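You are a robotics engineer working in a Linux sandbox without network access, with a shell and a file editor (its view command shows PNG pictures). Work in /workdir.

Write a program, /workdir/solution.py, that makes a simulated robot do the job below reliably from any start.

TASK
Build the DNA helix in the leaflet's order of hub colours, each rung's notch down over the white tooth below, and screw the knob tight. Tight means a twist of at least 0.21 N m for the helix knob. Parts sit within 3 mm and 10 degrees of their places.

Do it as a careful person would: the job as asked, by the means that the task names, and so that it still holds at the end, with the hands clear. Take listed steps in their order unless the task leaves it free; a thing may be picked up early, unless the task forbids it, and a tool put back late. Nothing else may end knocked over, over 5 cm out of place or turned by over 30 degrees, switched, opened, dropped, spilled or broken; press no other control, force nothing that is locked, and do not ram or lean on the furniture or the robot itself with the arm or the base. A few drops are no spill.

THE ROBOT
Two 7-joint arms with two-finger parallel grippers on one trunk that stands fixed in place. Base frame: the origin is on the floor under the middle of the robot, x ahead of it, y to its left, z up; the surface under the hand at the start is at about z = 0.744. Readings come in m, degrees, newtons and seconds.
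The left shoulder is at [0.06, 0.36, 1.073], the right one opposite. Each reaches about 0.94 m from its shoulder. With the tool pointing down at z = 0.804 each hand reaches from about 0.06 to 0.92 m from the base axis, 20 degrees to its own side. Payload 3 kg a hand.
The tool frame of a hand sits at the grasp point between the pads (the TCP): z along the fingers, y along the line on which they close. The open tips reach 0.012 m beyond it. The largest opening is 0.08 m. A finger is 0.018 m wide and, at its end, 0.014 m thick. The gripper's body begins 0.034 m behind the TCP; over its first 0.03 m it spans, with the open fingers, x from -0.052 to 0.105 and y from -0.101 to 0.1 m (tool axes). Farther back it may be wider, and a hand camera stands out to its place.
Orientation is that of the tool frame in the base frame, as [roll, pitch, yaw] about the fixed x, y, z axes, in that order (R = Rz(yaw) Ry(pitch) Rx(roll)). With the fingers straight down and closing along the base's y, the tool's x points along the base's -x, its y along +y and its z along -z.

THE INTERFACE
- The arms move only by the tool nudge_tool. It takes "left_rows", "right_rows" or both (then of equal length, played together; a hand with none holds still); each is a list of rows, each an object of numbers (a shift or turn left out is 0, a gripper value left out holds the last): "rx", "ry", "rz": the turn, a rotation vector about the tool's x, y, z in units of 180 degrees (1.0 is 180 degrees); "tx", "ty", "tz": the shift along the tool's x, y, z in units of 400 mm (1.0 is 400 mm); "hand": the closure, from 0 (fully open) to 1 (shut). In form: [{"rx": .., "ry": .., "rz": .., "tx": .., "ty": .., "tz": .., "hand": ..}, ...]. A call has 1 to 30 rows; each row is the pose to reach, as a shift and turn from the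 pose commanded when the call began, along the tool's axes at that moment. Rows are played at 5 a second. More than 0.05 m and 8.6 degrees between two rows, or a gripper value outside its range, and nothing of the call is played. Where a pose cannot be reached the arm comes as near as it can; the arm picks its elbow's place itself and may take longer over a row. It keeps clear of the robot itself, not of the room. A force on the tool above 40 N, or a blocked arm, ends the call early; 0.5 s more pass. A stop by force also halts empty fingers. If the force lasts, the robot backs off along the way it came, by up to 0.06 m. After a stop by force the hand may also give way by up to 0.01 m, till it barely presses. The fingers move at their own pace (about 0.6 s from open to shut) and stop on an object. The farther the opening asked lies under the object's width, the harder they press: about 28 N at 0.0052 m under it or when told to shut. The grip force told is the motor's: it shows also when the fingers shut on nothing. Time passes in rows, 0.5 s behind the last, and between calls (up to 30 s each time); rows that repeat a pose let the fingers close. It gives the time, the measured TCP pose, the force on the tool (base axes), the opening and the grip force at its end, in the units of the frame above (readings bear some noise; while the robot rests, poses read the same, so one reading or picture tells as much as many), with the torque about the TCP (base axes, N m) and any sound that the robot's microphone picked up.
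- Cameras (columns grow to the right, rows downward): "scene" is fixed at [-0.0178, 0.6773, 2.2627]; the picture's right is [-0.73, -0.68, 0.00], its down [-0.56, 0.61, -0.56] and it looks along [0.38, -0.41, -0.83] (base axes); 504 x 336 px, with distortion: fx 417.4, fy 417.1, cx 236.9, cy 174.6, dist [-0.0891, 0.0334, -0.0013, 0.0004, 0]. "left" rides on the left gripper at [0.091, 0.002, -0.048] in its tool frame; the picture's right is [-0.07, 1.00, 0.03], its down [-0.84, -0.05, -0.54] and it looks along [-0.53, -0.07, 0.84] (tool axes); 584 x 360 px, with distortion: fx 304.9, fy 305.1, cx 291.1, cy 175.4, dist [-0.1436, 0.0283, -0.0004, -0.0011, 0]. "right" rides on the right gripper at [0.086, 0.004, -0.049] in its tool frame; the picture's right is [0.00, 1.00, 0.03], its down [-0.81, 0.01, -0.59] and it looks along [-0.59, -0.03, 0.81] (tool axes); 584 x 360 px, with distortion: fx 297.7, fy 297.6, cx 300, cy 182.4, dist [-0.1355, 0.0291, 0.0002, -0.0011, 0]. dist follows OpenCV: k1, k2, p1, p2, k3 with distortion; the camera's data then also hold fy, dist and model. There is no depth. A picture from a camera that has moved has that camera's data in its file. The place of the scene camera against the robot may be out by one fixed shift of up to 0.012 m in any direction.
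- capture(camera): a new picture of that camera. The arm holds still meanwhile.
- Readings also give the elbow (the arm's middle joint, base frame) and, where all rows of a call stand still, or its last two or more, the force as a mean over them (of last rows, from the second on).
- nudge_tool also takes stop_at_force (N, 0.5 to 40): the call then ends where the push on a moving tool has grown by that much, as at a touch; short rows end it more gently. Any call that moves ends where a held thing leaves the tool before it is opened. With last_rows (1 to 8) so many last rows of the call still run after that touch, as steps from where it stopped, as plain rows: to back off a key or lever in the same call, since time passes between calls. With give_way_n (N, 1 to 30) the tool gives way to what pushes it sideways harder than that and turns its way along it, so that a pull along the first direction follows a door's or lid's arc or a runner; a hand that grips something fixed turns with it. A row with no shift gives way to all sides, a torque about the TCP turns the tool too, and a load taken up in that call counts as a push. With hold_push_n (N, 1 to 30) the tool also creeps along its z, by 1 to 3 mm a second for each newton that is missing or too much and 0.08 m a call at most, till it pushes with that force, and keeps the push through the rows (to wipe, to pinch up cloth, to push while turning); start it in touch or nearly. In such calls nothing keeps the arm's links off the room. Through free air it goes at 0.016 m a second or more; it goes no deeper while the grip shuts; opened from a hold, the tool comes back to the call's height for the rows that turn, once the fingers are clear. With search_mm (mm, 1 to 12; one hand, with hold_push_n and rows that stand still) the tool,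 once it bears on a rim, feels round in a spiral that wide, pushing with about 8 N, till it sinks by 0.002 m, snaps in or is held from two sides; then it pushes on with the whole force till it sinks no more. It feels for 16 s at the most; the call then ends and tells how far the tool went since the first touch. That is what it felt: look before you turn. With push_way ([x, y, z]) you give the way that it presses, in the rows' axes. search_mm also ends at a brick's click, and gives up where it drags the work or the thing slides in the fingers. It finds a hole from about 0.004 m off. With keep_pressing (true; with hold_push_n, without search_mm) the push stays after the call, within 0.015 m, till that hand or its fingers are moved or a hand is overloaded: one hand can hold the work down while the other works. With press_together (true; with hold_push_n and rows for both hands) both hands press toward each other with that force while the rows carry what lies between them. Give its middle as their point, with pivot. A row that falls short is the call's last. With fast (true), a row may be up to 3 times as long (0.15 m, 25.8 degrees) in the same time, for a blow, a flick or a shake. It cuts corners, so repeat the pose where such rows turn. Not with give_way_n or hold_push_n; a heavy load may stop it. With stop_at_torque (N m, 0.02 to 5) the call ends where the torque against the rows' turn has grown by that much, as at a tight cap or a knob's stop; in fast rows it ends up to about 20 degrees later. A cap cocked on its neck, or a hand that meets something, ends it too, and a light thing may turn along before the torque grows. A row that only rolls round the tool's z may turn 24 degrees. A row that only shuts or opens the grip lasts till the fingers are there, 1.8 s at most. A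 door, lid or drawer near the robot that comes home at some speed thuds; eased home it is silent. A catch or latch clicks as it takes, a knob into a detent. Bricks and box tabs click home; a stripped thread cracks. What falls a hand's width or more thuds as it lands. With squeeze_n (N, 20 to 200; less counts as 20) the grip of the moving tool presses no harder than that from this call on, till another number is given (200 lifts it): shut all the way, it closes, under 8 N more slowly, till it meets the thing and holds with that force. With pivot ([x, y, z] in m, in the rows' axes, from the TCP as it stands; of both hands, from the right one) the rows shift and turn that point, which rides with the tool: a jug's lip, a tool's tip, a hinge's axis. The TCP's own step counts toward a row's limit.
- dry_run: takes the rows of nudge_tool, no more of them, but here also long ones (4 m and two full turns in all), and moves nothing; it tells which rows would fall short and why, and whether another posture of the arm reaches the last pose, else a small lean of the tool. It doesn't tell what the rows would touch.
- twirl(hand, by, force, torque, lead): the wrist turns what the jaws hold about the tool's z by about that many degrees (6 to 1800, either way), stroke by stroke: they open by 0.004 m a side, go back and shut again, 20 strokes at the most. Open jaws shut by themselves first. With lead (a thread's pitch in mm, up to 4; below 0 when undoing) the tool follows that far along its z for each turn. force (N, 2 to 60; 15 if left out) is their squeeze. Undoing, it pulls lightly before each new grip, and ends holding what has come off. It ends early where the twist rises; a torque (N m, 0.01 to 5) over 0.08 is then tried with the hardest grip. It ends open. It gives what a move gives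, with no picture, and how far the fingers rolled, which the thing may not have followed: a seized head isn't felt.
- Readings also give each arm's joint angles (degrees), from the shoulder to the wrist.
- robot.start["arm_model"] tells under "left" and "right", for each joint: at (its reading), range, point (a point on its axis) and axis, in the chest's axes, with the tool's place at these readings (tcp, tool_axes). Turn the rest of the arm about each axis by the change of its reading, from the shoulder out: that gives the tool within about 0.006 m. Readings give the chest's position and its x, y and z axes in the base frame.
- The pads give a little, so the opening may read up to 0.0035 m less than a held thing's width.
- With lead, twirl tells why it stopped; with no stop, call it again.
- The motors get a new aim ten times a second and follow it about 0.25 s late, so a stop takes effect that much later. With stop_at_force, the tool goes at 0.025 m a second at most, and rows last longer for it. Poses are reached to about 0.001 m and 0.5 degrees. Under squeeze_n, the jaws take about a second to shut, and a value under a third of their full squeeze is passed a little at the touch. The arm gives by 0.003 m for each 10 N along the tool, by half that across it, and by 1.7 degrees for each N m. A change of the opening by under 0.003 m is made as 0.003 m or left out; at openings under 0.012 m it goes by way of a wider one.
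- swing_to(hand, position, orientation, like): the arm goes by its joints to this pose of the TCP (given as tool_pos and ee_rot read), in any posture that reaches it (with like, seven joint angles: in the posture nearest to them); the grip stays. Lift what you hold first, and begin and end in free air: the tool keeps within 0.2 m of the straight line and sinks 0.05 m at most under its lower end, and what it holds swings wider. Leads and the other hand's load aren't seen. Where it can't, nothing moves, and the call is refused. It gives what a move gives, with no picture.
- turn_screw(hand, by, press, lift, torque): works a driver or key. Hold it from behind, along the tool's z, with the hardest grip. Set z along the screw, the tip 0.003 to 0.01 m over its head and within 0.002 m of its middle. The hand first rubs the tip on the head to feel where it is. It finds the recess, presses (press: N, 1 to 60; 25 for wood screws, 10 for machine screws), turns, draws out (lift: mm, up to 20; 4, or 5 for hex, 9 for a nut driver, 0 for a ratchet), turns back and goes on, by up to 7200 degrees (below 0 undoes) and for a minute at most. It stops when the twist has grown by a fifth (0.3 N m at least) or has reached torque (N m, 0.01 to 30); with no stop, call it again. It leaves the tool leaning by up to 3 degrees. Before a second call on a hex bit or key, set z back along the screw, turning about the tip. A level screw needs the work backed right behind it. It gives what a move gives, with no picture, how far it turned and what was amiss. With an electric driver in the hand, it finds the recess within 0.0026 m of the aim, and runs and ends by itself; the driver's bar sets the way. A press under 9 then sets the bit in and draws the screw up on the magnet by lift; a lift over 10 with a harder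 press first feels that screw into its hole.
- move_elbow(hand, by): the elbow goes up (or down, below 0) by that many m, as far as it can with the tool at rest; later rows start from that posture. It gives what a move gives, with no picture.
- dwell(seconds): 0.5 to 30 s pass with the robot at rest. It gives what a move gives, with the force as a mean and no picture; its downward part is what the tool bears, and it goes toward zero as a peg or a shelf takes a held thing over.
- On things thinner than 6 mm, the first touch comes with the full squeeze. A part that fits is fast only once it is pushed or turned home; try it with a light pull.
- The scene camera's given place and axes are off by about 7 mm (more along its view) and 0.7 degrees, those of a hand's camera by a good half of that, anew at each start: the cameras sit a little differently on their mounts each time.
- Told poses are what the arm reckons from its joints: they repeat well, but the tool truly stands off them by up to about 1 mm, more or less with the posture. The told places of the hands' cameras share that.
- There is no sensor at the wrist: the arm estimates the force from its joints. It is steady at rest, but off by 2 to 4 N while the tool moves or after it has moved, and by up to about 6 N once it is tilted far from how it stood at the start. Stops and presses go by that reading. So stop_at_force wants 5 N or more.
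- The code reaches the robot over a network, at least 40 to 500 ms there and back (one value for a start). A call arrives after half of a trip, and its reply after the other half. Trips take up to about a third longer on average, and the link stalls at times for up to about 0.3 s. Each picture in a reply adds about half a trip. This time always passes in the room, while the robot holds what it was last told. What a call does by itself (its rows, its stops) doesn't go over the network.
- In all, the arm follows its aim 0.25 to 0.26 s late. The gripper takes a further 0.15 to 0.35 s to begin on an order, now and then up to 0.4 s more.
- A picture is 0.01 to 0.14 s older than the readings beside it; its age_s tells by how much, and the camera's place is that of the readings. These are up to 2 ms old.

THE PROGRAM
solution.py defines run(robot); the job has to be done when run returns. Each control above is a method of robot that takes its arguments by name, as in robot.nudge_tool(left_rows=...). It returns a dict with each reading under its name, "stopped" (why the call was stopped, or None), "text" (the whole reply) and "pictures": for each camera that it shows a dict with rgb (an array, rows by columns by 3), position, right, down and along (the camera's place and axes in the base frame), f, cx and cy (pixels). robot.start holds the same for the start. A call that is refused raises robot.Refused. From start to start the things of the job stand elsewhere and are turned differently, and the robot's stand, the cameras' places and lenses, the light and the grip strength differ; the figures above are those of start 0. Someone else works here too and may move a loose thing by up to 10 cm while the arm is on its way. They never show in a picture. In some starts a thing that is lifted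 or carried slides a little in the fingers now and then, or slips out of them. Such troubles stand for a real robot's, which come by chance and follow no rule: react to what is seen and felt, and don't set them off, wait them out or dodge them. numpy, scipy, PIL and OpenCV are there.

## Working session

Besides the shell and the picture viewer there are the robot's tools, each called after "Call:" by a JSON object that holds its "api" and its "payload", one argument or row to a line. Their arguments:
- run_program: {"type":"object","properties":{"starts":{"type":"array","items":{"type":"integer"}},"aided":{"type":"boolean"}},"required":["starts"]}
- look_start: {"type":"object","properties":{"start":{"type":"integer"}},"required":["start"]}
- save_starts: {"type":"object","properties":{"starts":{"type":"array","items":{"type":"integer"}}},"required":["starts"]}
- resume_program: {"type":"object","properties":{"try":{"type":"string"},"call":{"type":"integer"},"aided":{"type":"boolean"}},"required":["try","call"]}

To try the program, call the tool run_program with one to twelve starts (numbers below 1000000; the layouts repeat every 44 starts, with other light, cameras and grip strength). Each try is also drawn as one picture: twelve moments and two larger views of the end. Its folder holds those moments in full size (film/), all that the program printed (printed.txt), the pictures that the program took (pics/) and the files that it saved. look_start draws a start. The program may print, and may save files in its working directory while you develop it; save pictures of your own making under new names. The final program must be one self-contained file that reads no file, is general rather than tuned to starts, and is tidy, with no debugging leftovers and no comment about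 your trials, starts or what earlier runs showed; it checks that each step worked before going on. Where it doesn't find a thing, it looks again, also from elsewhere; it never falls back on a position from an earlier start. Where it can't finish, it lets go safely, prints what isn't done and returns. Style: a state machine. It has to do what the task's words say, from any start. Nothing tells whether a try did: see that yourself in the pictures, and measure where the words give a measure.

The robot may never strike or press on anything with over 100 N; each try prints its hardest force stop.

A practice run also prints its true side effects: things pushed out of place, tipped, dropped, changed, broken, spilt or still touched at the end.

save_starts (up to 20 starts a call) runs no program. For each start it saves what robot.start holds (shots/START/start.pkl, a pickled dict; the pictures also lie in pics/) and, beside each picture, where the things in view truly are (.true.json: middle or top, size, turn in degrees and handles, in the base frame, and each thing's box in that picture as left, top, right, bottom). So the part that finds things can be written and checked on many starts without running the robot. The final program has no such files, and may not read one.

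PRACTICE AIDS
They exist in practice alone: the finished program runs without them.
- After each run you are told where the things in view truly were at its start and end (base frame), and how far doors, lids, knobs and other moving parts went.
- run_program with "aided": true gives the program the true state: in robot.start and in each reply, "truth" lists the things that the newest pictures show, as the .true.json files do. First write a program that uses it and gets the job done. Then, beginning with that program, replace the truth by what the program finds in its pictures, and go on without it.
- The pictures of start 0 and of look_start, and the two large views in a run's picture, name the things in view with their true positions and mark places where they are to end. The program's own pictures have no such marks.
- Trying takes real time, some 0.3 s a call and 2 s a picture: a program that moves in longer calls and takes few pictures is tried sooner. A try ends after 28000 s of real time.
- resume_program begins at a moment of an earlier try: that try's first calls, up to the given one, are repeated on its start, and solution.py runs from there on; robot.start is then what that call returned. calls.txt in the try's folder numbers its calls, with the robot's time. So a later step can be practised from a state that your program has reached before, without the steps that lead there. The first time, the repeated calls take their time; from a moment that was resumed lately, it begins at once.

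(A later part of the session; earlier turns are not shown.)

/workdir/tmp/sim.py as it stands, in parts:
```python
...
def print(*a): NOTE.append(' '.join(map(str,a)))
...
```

```bash
cd /workdir; cat src/p3_motion.py
```

```text
# ---------------------------------------------------------------------------- the room
class Trouble(Exception):
    """A step did not work."""


class Stuck(Trouble):
    """An arm touches nothing, but its joints do not get it to its aim."""


def cloud(xs, ys, zs, pad):
    return [(*point, pad) for point in product(xs, ys, zs)]


@lru_cache
def hand_cloud(opening):
    """Points of the hand in the tool's frame, each with the room that it wants around it.
    Only the first TIP_POINTS may come near the floor."""
    def fingers(xs, depths, zs, pad):
        return cloud(xs, np.outer((-1, 1), opening / 2 + np.array(depths)).ravel(), zs, pad)

    return np.array(
        fingers(np.linspace(-0.009, 0.009, 5), np.linspace(0, 0.014, 4), (0.012, 0.006, 0), 0.001)
        + fingers((-0.009, 0, 0.009), (0, 0.009, 0.018), (-0.008, -0.016), 0.002)
        + fingers((-0.01, 0.01), (0, 0.013, 0.026), (-0.028,), 0.004)
        + cloud((-0.022, 0, 0.022), np.linspace(-0.09, 0.09, 11), (-0.044, -0.07, -0.1), 0.012)
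        + cloud((-0.046,), (-0.01, 0, 0.01), (-0.05, -0.075), 0.008)
        + cloud((0.079,), (-0.016, -0.005, 0.005, 0.016), (-0.034,), 0.004)
        + cloud((0.092,), (-0.016, -0.005, 0.005, 0.016), (-0.047,), 0.004)
        + cloud((0.105,), (-0.016, -0.005, 0.005, 0.016), (-0.06,), 0.004)
        + [(0.075, 0, -0.07, 0.018), (0.05, 0, -0.09, 0.018),
           (0, 0, -0.14, 0.06), (0, 0, -0.21, 0.075)])


TIP_POINTS = 120
RUNG_CLOUD = np.array(cloud(np.linspace(-0.05, 0.05, 7), (-0.011, 0.011), (0.008,), 0.008))
KNOB_CLOUD = np.array([(0.0, 0.0, 0.012, 0.016)])
Solid = namedtuple("Solid", "frame half rounding")


def cloud_of(thing):
    return RUNG_CLOUD if thing.colour else KNOB_CLOUD


def post(foot, radius, height):
    return Solid(placed(foot), (radius, radius, height), radius)


def rung_solids(rung):
    frame, top = rung.frame, HUB_HEIGHT + TOOTH_HEIGHT
    shapes = [(0.0, (HUB_RADIUS, HUB_RADIUS, top / 2), HUB_RADIUS),
              (0.0, (CAP_ORBIT, 0.006, 0.006), 0.0),
              *((side * CAP_ORBIT, (0.005, CAP_HALF, HUB_HEIGHT / 2), 0.003) for side in (-1, 1))]
    return [Solid(frame @ placed((x, 0.0, half[2])), half, rounding)
            for x, half, rounding in shapes]


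def tray_solids(tray):
    long, wide = TRAY_HALF
    walls = [((side * (long - TRAY_WALL / 2), 0.0, 0.0), (TRAY_WALL / 2, wide, TRAY_RIM))
             for side in (-1, 1)]
    walls += [((0.0, side * (wide - TRAY_WALL / 2), 0.0), (long, TRAY_WALL / 2, TRAY_RIM))
              for side in (-1, 1)]
    return [Solid(tray.frame @ placed(middle), half, 0.0) for middle, half in walls]


class Obstacles:
    """Boxes with rounded upright edges, over a floor."""

    def __init__(self, solids, floor):
        self.floor = floor
        self.axes = np.array([solid.frame.R for solid in solids])
        self.middles = np.array([solid.frame.p for solid in solids])
        self.halves = np.array([solid.half for solid in solids])
        self.roundings = np.array([solid.rounding for solid in solids])

    def distance(self, points):
        """From each point to the nearest box, up to 0.12; below zero inside a round one."""
        middle = points.mean(axis=0)
        spans = np.linalg.norm(self.halves, axis=1) + np.linalg.norm(points - middle, axis=1).max()
        near = np.linalg.norm(self.middles - middle, axis=1) < spans + 0.12
        rounding = self.roundings[near, None]
        local = (points - self.middles[near, None]) @ self.axes[near]
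        out = np.abs(local) - self.halves[near, None]
        x, y, z = out[..., 0] + rounding, out[..., 1] + rounding, out[..., 2]
        level = np.hypot(np.maximum(x, 0), np.maximum(y, 0)) - rounding
        inside = np.minimum(np.maximum(level, z), 0)
        return (np.hypot(np.maximum(level, 0), np.maximum(z, 0)) + inside).min(axis=0, initial=0.12)

    def around(self, thing):
        """The distances from the points of a lying thing to the nearest box."""
        return self.distance(thing.frame(cloud_of(thing)[:, :3]))

    def clearance(self, arm, pose, opening, load=None):
        """The room that the arm and its load (a cloud in the tool's frame) have to spare."""
        hand, forearm = hand_cloud(round(opening, 3)), arm.forearm(pose)
        spots = hand if load is None else np.vstack([hand, load])
        points = pose.frame(spots[:, :3])
        return min(np.min(self.distance(points) - spots[:, 3]),
                   np.min(self.distance(forearm[:, :3]) - forearm[:, 3]),
                   np.min((points[:, 2] - self.floor - spots[:, 3])[TIP_POINTS:len(hand)]))


@dataclass
class Room:
    """What is known of the table and the things on it. The stack holds the rungs that are set;
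    rod_taken says that one more part is, or may be, on the rod."""
    table: float = 0.744
    stand: Thing = None
    sheet: Frame = None
    knob: Thing = None
    trays: list = field(default_factory=list)
    rungs: list = field(default_factory=list)
    stack: list = field(default_factory=list)
    rod_taken: bool = False

    def patch(self):
        """The middle and the half sizes of the part of the table that the arms can reach."""
        return np.array([0.65, -0.08, self.table]), 0.33, 0.66

    def ground(self, p):
        """The point of the table or of a tray's floor under p."""
        inside = any(np.all(np.abs(tray.frame.inverse()(p)[:2]) < TRAY_HALF) for tray in self.trays)
        return np.array([p[0], p[1], self.table + TRAY_FLOOR * inside])

    def seat(self, level):
        """The point on the rod's axis where the rung of this level rests."""
        return self.stand.p + UP * (COLLAR_TOP + HUB_HEIGHT * level)

    def stack_top(self):
        return COLLAR_TOP + HUB_HEIGHT * len(self.stack) + 0.025 * self.rod_taken

    def stack_parts(self):
        return [drum(RUNG_HALF, COLLAR_TOP, self.stack_top())] if self.stack else []

    def is_free(self, p, margin):
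        """Whether p lies off the stand and this far from the middle lines of the known rungs."""
        spines = [rung.frame(np.linspace((-0.04, 0, 0), (0.04, 0, 0), 9)) for rung in self.rungs]
        return (gap(p, self.stand.p) > BASE_RADIUS
                and all(gap(p, point) > margin for spine in spines for point in spine))

    def overhang(self, thing):
        """How far the stack's rungs may reach over a lying thing."""
        spots = cloud_of(thing)
        gaps = [gap(point, self.stand.p) for point in thing.frame(spots[:, :3])] - spots[:, 3]
        return max(RUNG_HALF + 0.004 - gaps.min(), 0.0) if self.stack else 0.0

    def near_kit(self, p):
        return gap(p, self.stand.p) < 0.36 or any(gap(p, tray.p) < 0.28 for tray in self.trays)

    def add(self, thing):
        if thing.colour:
            self.rungs.append(thing)
        else:
            self.knob = thing

    def remove(self, thing):
        if thing.colour:
            self.rungs.remove(min(self.rungs, key=lambda rung: gap(rung.p, thing.p)))
        else:
            self.knob = None

    def screens(self):
        """What stands up from the table and may hide, or be mistaken for, a loose thing."""
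        parts = []
        if self.sheet:
            sheet = block((0.0,), np.linspace(-0.5, 0.5, 9) * SHEET_WIDTH,
                          np.linspace(-0.28, 0.01, 7))
            parts += moved([sheet], self.sheet @ placed(np.zeros(3), 0.0, SHEET_LEAN))
        return parts + moved(self.stack_parts(), self.stand.frame)

    def obstacles(self, without=None):
        """All that the hands must keep off, but for one thing. Of the stand, the base and the
        bare rod always count."""
        if self.stand is None:
            everything = Solid(placed((0.8, 0.0, self.table)), (0.4, 1.0, 0.28), 0.0)
            return Obstacles([everything], self.table)
        # Until the leaflet is found, all the room behind the stand counts as taken.
        sheet = self.sheet or placed(self.stand.p + (0.2, 0.0, HEADER_HEIGHT))
        width = SHEET_WIDTH / 2 + 0.015 if self.sheet else 0.6
        slope = sheet @ placed(np.zeros(3), 0.0, SHEET_LEAN) @ placed((0.094, 0.0, -0.175))
        solids = [Solid(slope, (0.1, width, 0.2), 0.0),
                  Solid(sheet @ placed((0.33, 0.0, 0.0)), (0.3, 1.5, 1.5), 0.0),
                  post(self.stand.p, BASE_RADIUS + 0.002, 0.017)]
        if without is self.stand:
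            solids.append(post(self.stand.p, ROD_RADIUS, ROD_TOP))
        else:
            solids += [post(self.stand.p, HUB_RADIUS, COLLAR_TOP + TOOTH_HEIGHT),
                       post(self.stand.p, 0.012, ROD_TOP + 0.003)]
        if without is not self.stand and (self.stack or self.rod_taken):
            solids.append(post(self.stand.p, RUNG_HALF + 0.003, self.stack_top()))
        return Obstacles(solids + self.loose_solids(without), self.table + 0.002)

    def loose_solids(self, without=None):
        solids = [solid for tray in self.trays for solid in tray_solids(tray)]
        solids += [solid for rung in self.rungs if rung is not without
                   for solid in rung_solids(rung)]
        if self.knob not in (None, without):
            solids.append(post(self.knob.p, KNOB_RADIUS + 0.001, KNOB_HEIGHT))
        return solids


# ---------------------------------------------------------------------------- grips
@dataclass(frozen=True, eq=False)
class Grip:
    """A way to hold a thing: the TCP's pose in the thing's frame, how wide the fingers come
    down, what the opening reads once they hold, and how much it is disliked."""
    local: Pose
    opening: float
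    width: float
    cost: float = 0.0

    def on(self, thing):
        """The hand's pose. Its fingers always close along a level line."""
        tilt = self.local.tilt + heading(self.local.yaw) @ (-thing.lean, thing.roll, 0.0)
        return Pose(thing.frame(self.local.p), thing.yaw + self.local.yaw, tilt)

    def load(self, thing):
        """The held thing's cloud in the tool's frame."""
        spots = cloud_of(thing)
        return np.column_stack([self.local.frame.inverse()(spots[:, :3]), spots[:, 3]])


def pinch(spot, yaw, tilt, tips=0.0013):
    """The pose that has the fingers' lowest corners this high and their ends around the spot."""
    sine, cosine = np.sin(np.radians(tilt)), np.cos(np.radians(tilt))
    height = tips + 0.012 * cosine + 0.009 * abs(sine)
    return Pose(spot - heading(yaw) * 0.0095 * sine + UP * height, yaw, tilt)


# The rod passes the hand only if it holds a bar and leans well away from the hub.
THREADING_TILT = 27.0
THREADING_GRIPS = [Grip(pinch(-0.0312 * heading(yaw), yaw, THREADING_TILT), 0.026, 0.0114)
                   for yaw in (0.0, 180.0)]
SCREWING_GRIP = Grip(pinch(np.zeros(3), 0.0, 0.0, 0.0065), 0.05, 0.031)
TILTS = (0.0, 8.0, 14.0, 20.0, 27.0, -15.0, -27.0)
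RIGHTING_TILTS = (-25.0, 20.0, -35.0, 10.0, -15.0, 0.0, 27.0, -45.0, -53.0, 36.0, -62.0)


@lru_cache
def carrying_grips(is_rung):
    """Grips that will do to bring a thing to a better place, the best liked first."""
    grips = []
    if not is_rung:
        for tilt, tips, opening in product((*TILTS, 35.0, -38.0), (0.0055, 0.0142), (0.05, 0.041)):
            cost = abs(tilt) / 30 + (opening < 0.05) / 2 + (tips > 0.01) * (1 + abs(tilt) / 10)
            grips.append(Grip(pinch(np.zeros(3), 0.0, tilt, tips), opening, 0.031, cost))
        return sorted(grips, key=lambda grip: grip.cost)
    for side, yaw, tilt in product((-1, 1), (0.0, 180.0), TILTS):
        lean = abs(tilt) / 60
        for opening, aside, cost in ((0.028, 0, 0.0), (0.021, 0, 0.3), (0.018, 0, 0.7),
                                     (0.018, 0.001, 0.9), (0.018, -0.001, 0.9)):
            spot = np.array([side * 0.0312, aside, 0.0])
            grips.append(Grip(pinch(spot, yaw, tilt), opening, 0.0114, cost + lean))
        grips += [Grip(pinch(np.zeros(3), yaw + side * skew, tilt), 0.042, 0.031, 2.0 + lean)
                  for skew in (12.0, 28.0)]
        for end, (opening, cost) in product((1, -1), ((0.024, 1.0), (0.018, 1.4))):
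            # A cap rises towards its anticlockwise end, which is the easier one to hold.
            spot = side * np.array([CAP_ORBIT - 0.0005, end * 0.018, 0.0])
            grips.append(Grip(pinch(spot, yaw + 90.0, tilt), opening, 0.008,
                              cost + lean + (end < 0) * (1.2 + 6 * lean)))
    return sorted(grips, key=lambda grip: grip.cost)


def righting_grips(thing, tilt):
    """Yields grips, with the hand at this tilt, that close along the axis about which the thing
    has fallen over: on the two sides of the knob's head, or on an upper end of a rung's cap."""
    frame = thing.frame
    if not thing.colour:
        spot = thing.p + UP * (0.0165 if thing.lean == 180 else 0.021)
        yield Grip(Pose(frame.inverse()(spot), 0.0, tilt + thing.lean), 0.045, 0.031)
        return
    ends = sorted(product((-1, 1), repeat=2), key=lambda end: -np.prod(end) * frame.R[2, 2])
    for (side, end), way in product(ends, (-1, 1)):
        along = Pose(thing.p, thing.yaw + 90.0 * way, tilt).frame.R[:, 2]
        _, outward, across = along @ frame.R
        if outward * end < 0.1:
            tips = frame((side * (CAP_ORBIT - 0.001), end * (0.0075 + 0.009 * abs(across)),
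                          HUB_HEIGHT / 2 + side * end * 0.003 + 0.006 * across))
            tips[2] = max(tips[2], thing.p[2] + 0.0013 + 0.009 * np.hypot(*along[:2]))
            local = Pose(frame.inverse()(tips - along * 0.012), 90.0 * way, tilt - thing.roll * way)
            yield Grip(local, 0.024, 0.008)


def touches(thing):
    """Ways to set the shut fingers on the thing's top, the most upright first."""
    spots = [(0.0, KNOB_HEIGHT)]
    if thing.colour:
        spots = [(0.0, HUB_HEIGHT), (0.0312, BAR_HIGH), (-0.0312, BAR_HIGH)]
    tilts = (0.0, 15.0, 27.0, 35.0, -35.0, 42.0, -50.0)
    return [Grip(pinch(heading(yaw) * 0.00017 * tilt + (x, 0.0, 0.0), yaw, tilt, top), 0.0, 0.0)
            for (x, top), tilt, yaw in product(spots, tilts, np.arange(0.0, 360.0, 15.0))]


# ---------------------------------------------------------------------------- the arms
OPEN = 0.08
UPPER_ARM, LOWER_ARM = 0.327, 0.393
EASY_BEND, LEAST_BEND, MOST_TWIST = 8.0, -20.0, 138.0
HAND_BALLS = np.array([(0, -0.06, -0.07, 0.055), (0, 0, -0.07, 0.06), (0, 0.06, -0.07, 0.055),
                       (0, -0.035, -0.01, 0.035), (0, 0.035, -0.01, 0.035),
                       (0.085, 0, -0.055, 0.035), (0, 0, -0.14, 0.06), (0, 0, -0.22, 0.07)])
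# How far from the wrist towards the elbow, how far towards the other arm, and the radius.
FOREARM_BALLS = np.array([(0.0, 0.0, 0.075), (0.0, 0.08, 0.075), (0.06, 0.085, 0.065),
                          (0.12, 0.07, 0.065), (0.18, 0.03, 0.075), (0.25, 0.0, 0.08),
                          (0.32, 0.0, 0.08), (0.39, 0.0, 0.08)])


class Arm:
    """One arm with its hand and camera. The readings are shared with the other arm."""

    def __init__(self, robot, readings, side):
        self.robot, self.readings, self.side = robot, readings, side
        self.sign = 1 if side == "left" else -1
        self.shoulder = np.array([0.06, 0.36 * self.sign, readings["chest position"][2]])
        self.aim = Pose(np.zeros(3), 0.0)
        self.resume()
        self.opening = OPEN
        self.held = self.grip = None
        self.failed_poses = deque(maxlen=4)
        picture = robot.capture(camera=side)["pictures"][side]
        self.mount = self.tool().inverse() @ told_frame(picture)
        self.cast = np.ones(3)
        self.fix = placed(np.zeros(3))

    def reading(self, name):
        return np.array(self.readings[f"{self.side}_{name}"], float)

    def call(self, control, **arguments):
        """Runs a control, keeps its readings, and tells why it stopped, if it did."""
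        try:
            reply = getattr(self.robot, control)(**arguments)
        except self.robot.Refused as refusal:
            raise Trouble(f"the {self.side} arm refused {control}: {refusal}") from refusal
        self.readings.update(reply)
        return reply["stopped"]

    def tool(self):
        return placed(self.reading("tool_pos"), *self.reading("ee_rot")[::-1])

    def resume(self):
        """Takes the measured pose as the commanded one."""
        self.aim = Pose.of(self.tool(), self.aim.yaw)

    def miss(self, pose):
        return self.tool().offset(pose.frame)

    # ---- reach
    def wrist(self, pose):
        along = pose.frame.R[:, 2]
        flange = pose.p - 0.207 * along
        inward = self.shoulder - flange
        return flange + 0.088 * unit(inward - along * (inward @ along))

    def twist(self, pose):
        """How far the last joint is from the middle of its travel."""
        return pose.yaw - bearing(pose.p - self.shoulder) + 45.0 * self.sign

    def limb(self, pose):
        """The wrist's place and the direction from there to the elbow, with the elbow up."""
        wrist = self.wrist(pose)
        way = unit(wrist - self.shoulder)
        stretch = min(np.linalg.norm(wrist - self.shoulder), 0.719)
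        along = (stretch ** 2 + UPPER_ARM ** 2 - LOWER_ARM ** 2) / (2 * stretch)
        rise = np.sqrt(max(UPPER_ARM ** 2 - along ** 2, 0.0))
        return wrist, unit(self.shoulder + way * along + unit(UP - way * way[2]) * rise - wrist)

    def bend(self, pose):
        """How far the wrist is bent inwards. Where it passes straight, it may flip over, and
        then winds up against its stops."""
        wrist, back = self.limb(pose)
        plane = np.array([-UP, unit((wrist - self.shoulder) * (1, 1, 0))])
        return bearing(plane @ -back) - bearing(plane @ pose.frame.R[:, 2]) - 12.0

    def spare_reach(self, pose):
        """How far the arm is from its limits: stretched out, folded up, or the wrist bent back
        or twisted to its stop. A degree counts as 4 mm."""
        stretch = np.linalg.norm(self.wrist(pose) - self.shoulder)
        return min(0.717 - stretch, stretch - 0.25, 0.004 * (self.bend(pose) - LEAST_BEND),
                   0.004 * (MOST_TWIST - abs(self.twist(pose))))

    def reaches(self, pose, spare, bend=EASY_BEND):
        return self.bend(pose) >= bend and self.spare_reach(pose) >= spare

    def unwound(self, pose):
        """The same pose with its yaw counted so that the last joint can follow."""
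        twist = self.twist(pose)
        return replace(pose, yaw=pose.yaw + wrap(twist) - twist)

    def forearm(self, pose):
        """Balls (x, y, z, radius) that cover the wrist and the forearm, with the elbow up."""
        wrist, back = self.limb(pose)
        inward = unit(np.cross(back, pose.frame.R[:, 2])) * self.sign
        return np.column_stack([wrist + FOREARM_BALLS[:, :2] @ (back, inward), FOREARM_BALLS[:, 2]])

    def bulk(self, pose):
        hand = np.column_stack([pose.frame(HAND_BALLS[:, :3]), HAND_BALLS[:, 3]])
        return np.vstack([hand, self.forearm(pose)])

    def apart(self, pose, other, other_pose=None):
        """The gap between this arm at that pose and the other arm."""
        mine, theirs = self.bulk(pose)[:, None], other.bulk(other_pose or other.aim)
        spans = np.linalg.norm(mine[..., :3] - theirs[:, :3], axis=2)
        return np.min(spans - mine[..., 3] - theirs[:, 3])

    # ---- moving
    def play(self, poses, closure=None, **options):
        """Plays poses as rows, and tells why the robot stopped, if it did."""
        for first in range(0, len(poses), 30):
            rows = []
            for pose in poses[first:first + 30]:
                step = self.aim.frame.inverse() @ pose.frame
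                turn = Rotation.from_matrix(step.R).as_rotvec() / np.pi
                rows.append(dict(zip(("tx", "ty", "tz", "rx", "ry", "rz"),
                                     map(float, (*step.p / 0.4, *turn)))))
                if closure is not None:
                    rows[-1]["hand"] = closure
            stopped = self.call("nudge_tool", **{f"{self.side}_rows": rows}, **options)
            self.aim = poses[first + len(rows) - 1]
            if stopped:
                self.resume()
                return stopped
        return None

    def move(self, *goals, step=0.04, within=0.004):
        """Goes through free air by way of these poses, and makes sure that it arrives."""
        for _ in range(3):
            poses = [self.aim]
            for goal in goals:
                poses += poses[-1].towards(goal, step, 7.5)
            stopped = self.play(poses[1:] + poses[-1:])
            if stopped:
                raise Trouble(f"the {self.side} arm was stopped: {stopped}")
            if self.miss(goals[-1]) > within:
                self.play([self.aim] * 2)
            if self.miss(goals[-1]) <= within:
                return
            self.raise_elbow()
            self.resume()
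            goals = goals[-1:]
        if self.miss(goals[-1]) > within + 0.002:
            raise Stuck(f"the {self.side} arm does not get to {goals[-1].p.round(3)}")

    def raise_elbow(self):
        """Left to itself, the elbow wanders aside move by move, till a joint meets its stop."""
        if abs(self.reading("joint angles")[2]) > 28.0:
            self.call("move_elbow", hand=self.side, by=0.3)

    def wound_up(self):
        return np.abs(self.reading("joint angles")[[2, 4]]).max() > 60.0

    def swing(self, goal):
        """Goes to the goal by the joints, into a plain posture. This needs room all round."""
        turn = -self.sign * bearing(goal.p - self.shoulder)
        angles = Rotation.from_matrix(goal.frame.R).as_euler("xyz", degrees=True)
        self.call("swing_to", hand=self.side, position=goal.p.tolist(),
                  orientation=angles.tolist(), like=[turn, -30.0, 0.0, 150.0, 0.0, 60.0, turn])
        self.aim = goal
        self.resume()

    def feel_to(self, goal, step=0.003, force=8.0):
        """Creeps to the goal. False if something is in the way. The force reading wanders, so
        a stop counts only if the hand gets no farther when it tries again."""
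        for _ in range(6):
            before = self.aim.p
            if not self.play(self.aim.towards(goal, step, 1.5) + [goal], stop_at_force=force):
                return True
            if np.linalg.norm(self.aim.p - before) < 0.002:
                break
            step = min(step, 0.001)
        return False

    def spread(self, opening):
        """Sets the fingers to this opening; 0 grips. Returns what the opening then reads."""
        self.opening = opening
        self.play([self.aim], closure=1.0 - opening / OPEN)
        self.play([self.aim], closure=1.0 - opening / OPEN)
        return float(self.reading("opening"))

    def holds(self):
        return self.held is not None and abs(self.reading("opening") - self.grip.width) < 0.0035

    def held_frame(self):
        return self.tool() @ self.grip.local.frame.inverse()

    def load(self):
        return None if self.held is None else self.grip.load(self.held)

    # ---- seeing
    def facing(self, target, distance, yaw, tilt):
        """The pose from which the camera has the target a little short of its picture's middle."""
        axes = Pose(np.zeros(3), yaw, tilt).frame.R
        sight = axes @ self.mount.R @ unit(np.array([0.0, -0.05, 1.0]))
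        return self.unwound(Pose(target - sight * distance - axes @ self.mount.p, yaw, tilt))

    def fingers(self, margin):
        return moved(finger_parts(float(self.reading("opening")), margin), self.tool())

    def snap(self):
        """A picture, with the fingers' places in it."""
        self.play([self.aim])
        picture = self.robot.capture(camera=self.side)["pictures"][self.side]
        return picture, self.fingers(0.006)

    def develop(self, shot, screens=()):
        picture, fingers = shot
        return View(picture, told_frame(picture) @ self.fix, self.cast, [*fingers, *screens])

    def view(self, screens=()):
        return self.develop(self.snap(), screens)
```

```bash
cd /workdir; cat > solution.py <<'E'
def run(robot):
    s = robot.start
    for k in s:
        if k.startswith('right_') or k in ('stopped', 'clock'):
            print(k, s[k])
    print(s['text'][:600])
    robot.capture(camera='scene')
    robot.capture(camera='right')
E
```

```text
(no output)
```

Call:
{"api": "resume_program", "payload": {
  "try": "047_start5798",
  "call": 865
}}

```text
start 5798: the program ran to its end; ended at 1366 s after 2 calls; force stops 0; side effects: helix tray right is still touched; helix knob is still touched; picture: runs/048_start5798/film.png
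truly, at the start (base frame, m): helix stand middle [0.59, -0.068, 0.829], turned -165.0 degrees; helix rung middle [0.739, 0.226, 0.747], turned 160.0 degrees; helix rung middle [0.641, 0.26, 0.747], turned 58.0 degrees; helix rung middle [0.58, -0.261, 0.747], turned 85.0 degrees; helix rung middle [0.619, -0.401, 0.747], turned 107.0 degrees; helix rung middle [0.71, 0.056, 0.747], turned -114.0 degrees; helix rung middle [0.648, -0.254, 0.747], turned 77.0 degrees; helix rung middle [0.555, -0.398, 0.747], turned -91.0 degrees; helix rung middle [0.639, 0.106, 0.747], turned -126.0 degrees; helix rung middle [0.716, -0.269, 0.747], turned 89.0 degrees; helix rung middle [0.591, 0.131, 0.747], turned 55.0 degrees; helix knob middle [0.73, -0.457, 0.748], turned -176.0 degrees; right rung tray middle [0.639, -0.334, 0.742], turned -91.0 degrees
truly, at the end (base frame, m): helix stand middle [0.59, -0.068, 0.829], turned -165.0 degrees; helix rung middle [0.59, -0.067, 0.844], turned 17.0 degrees; helix rung middle [0.591, -0.067, 0.874], turned 89.0 degrees; helix rung middle [0.591, -0.067, 0.799], turned -91.0 degrees; helix rung middle [0.591, -0.067, 0.814], turned -55.0 degrees; helix rung middle [0.591, -0.067, 0.829], turned -19.0 degrees; helix rung middle [0.59, -0.067, 0.769], turned -163.0 degrees; helix rung middle [0.59, -0.067, 0.859], turned 53.0 degrees; helix rung middle [0.591, -0.067, 0.784], turned -127.0 degrees; helix rung middle [0.591, -0.068, 0.889], turned 125.0 degrees; helix rung middle [0.59, -0.067, 0.904], turned 160.0 degrees; helix knob middle [0.729, -0.455, 0.797], turned -170.0 degrees; right rung tray middle [0.661, -0.317, 0.768], turned -101.0 degrees; helix leaflet middle [0.906, -0.103, 0.866], turned -97.0 degrees
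stopped None
clock 1365.1
right_tool_pos [0.7294, -0.4586, 0.8057]
right_ee_rot [179.9, 0.0, -100.0]
right_wrist_force [-1.3, 0.8, -1.5]
right_torque [-0.14, -0.23, -0.06]
right_opening 0.0328
right_grasp_force 32.4
right_joint angles [-29.1, 46.0, 23.6, 95.5, -24.6, 43.8, -73.9]
right_elbow [0.3198, -0.4669, 1.2382]
clock: 1365.1
left_tool_pos: [0.3798, 0.4507, 1.062]
left_ee_rot: [-179.6, 0.1, 179.9]
left_wrist_force: [-0.4, 0.1, -0.9]
left_torque: [-0.1, 0.04, 0.04]
left_opening: 0.08
left_grasp_force: 0.0
left_joint angles: [-10.3, -39.2, -5.4, 156.1, -3.4, 63.0, -13.0]
left_elbow: [-0.0749, 0.3429, 1.37]
right_tool_pos: [0.7294, -0.4586, 0.8057]
right_ee_rot: [179.9, 0.0, -100.0]
right_wrist_force: [-1.3, 0.8, -1.5]
right_torque: [-0.14, -0.23, -0.06]
right_opening: 0.0328
right_grasp_force: 32.4
right_joint angles: [-29.1, 46.0, 23.6, 95.5, -24.6, 43.8, -73.9]
right_elbow: [0.3198, -0.4669, 1.2382]
r
```

```bash
cd /workdir; cp tmp/solution_v11.py solution.py; ls runs/048_start5798/pics; python3 - <<'E'
from PIL import Image
import glob
fs=sorted(glob.glob('runs/048_start5798/pics/*.png'))[-2:]
m=Image.new('RGB',(1008+876,672))
m.paste(Image.open(fs[0]).resize((1008,672)),(0,0)); m.paste(Image.open(fs[1]).rotate(180).resize((876,540)),(1008,0)); m.save('tmp/w3.png'); print(fs)
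E
```

```text
926_scene.json
926_scene.png
927_right.json
927_right.png
['runs/048_start5798/pics/926_scene.png', 'runs/048_start5798/pics/927_right.png']
```

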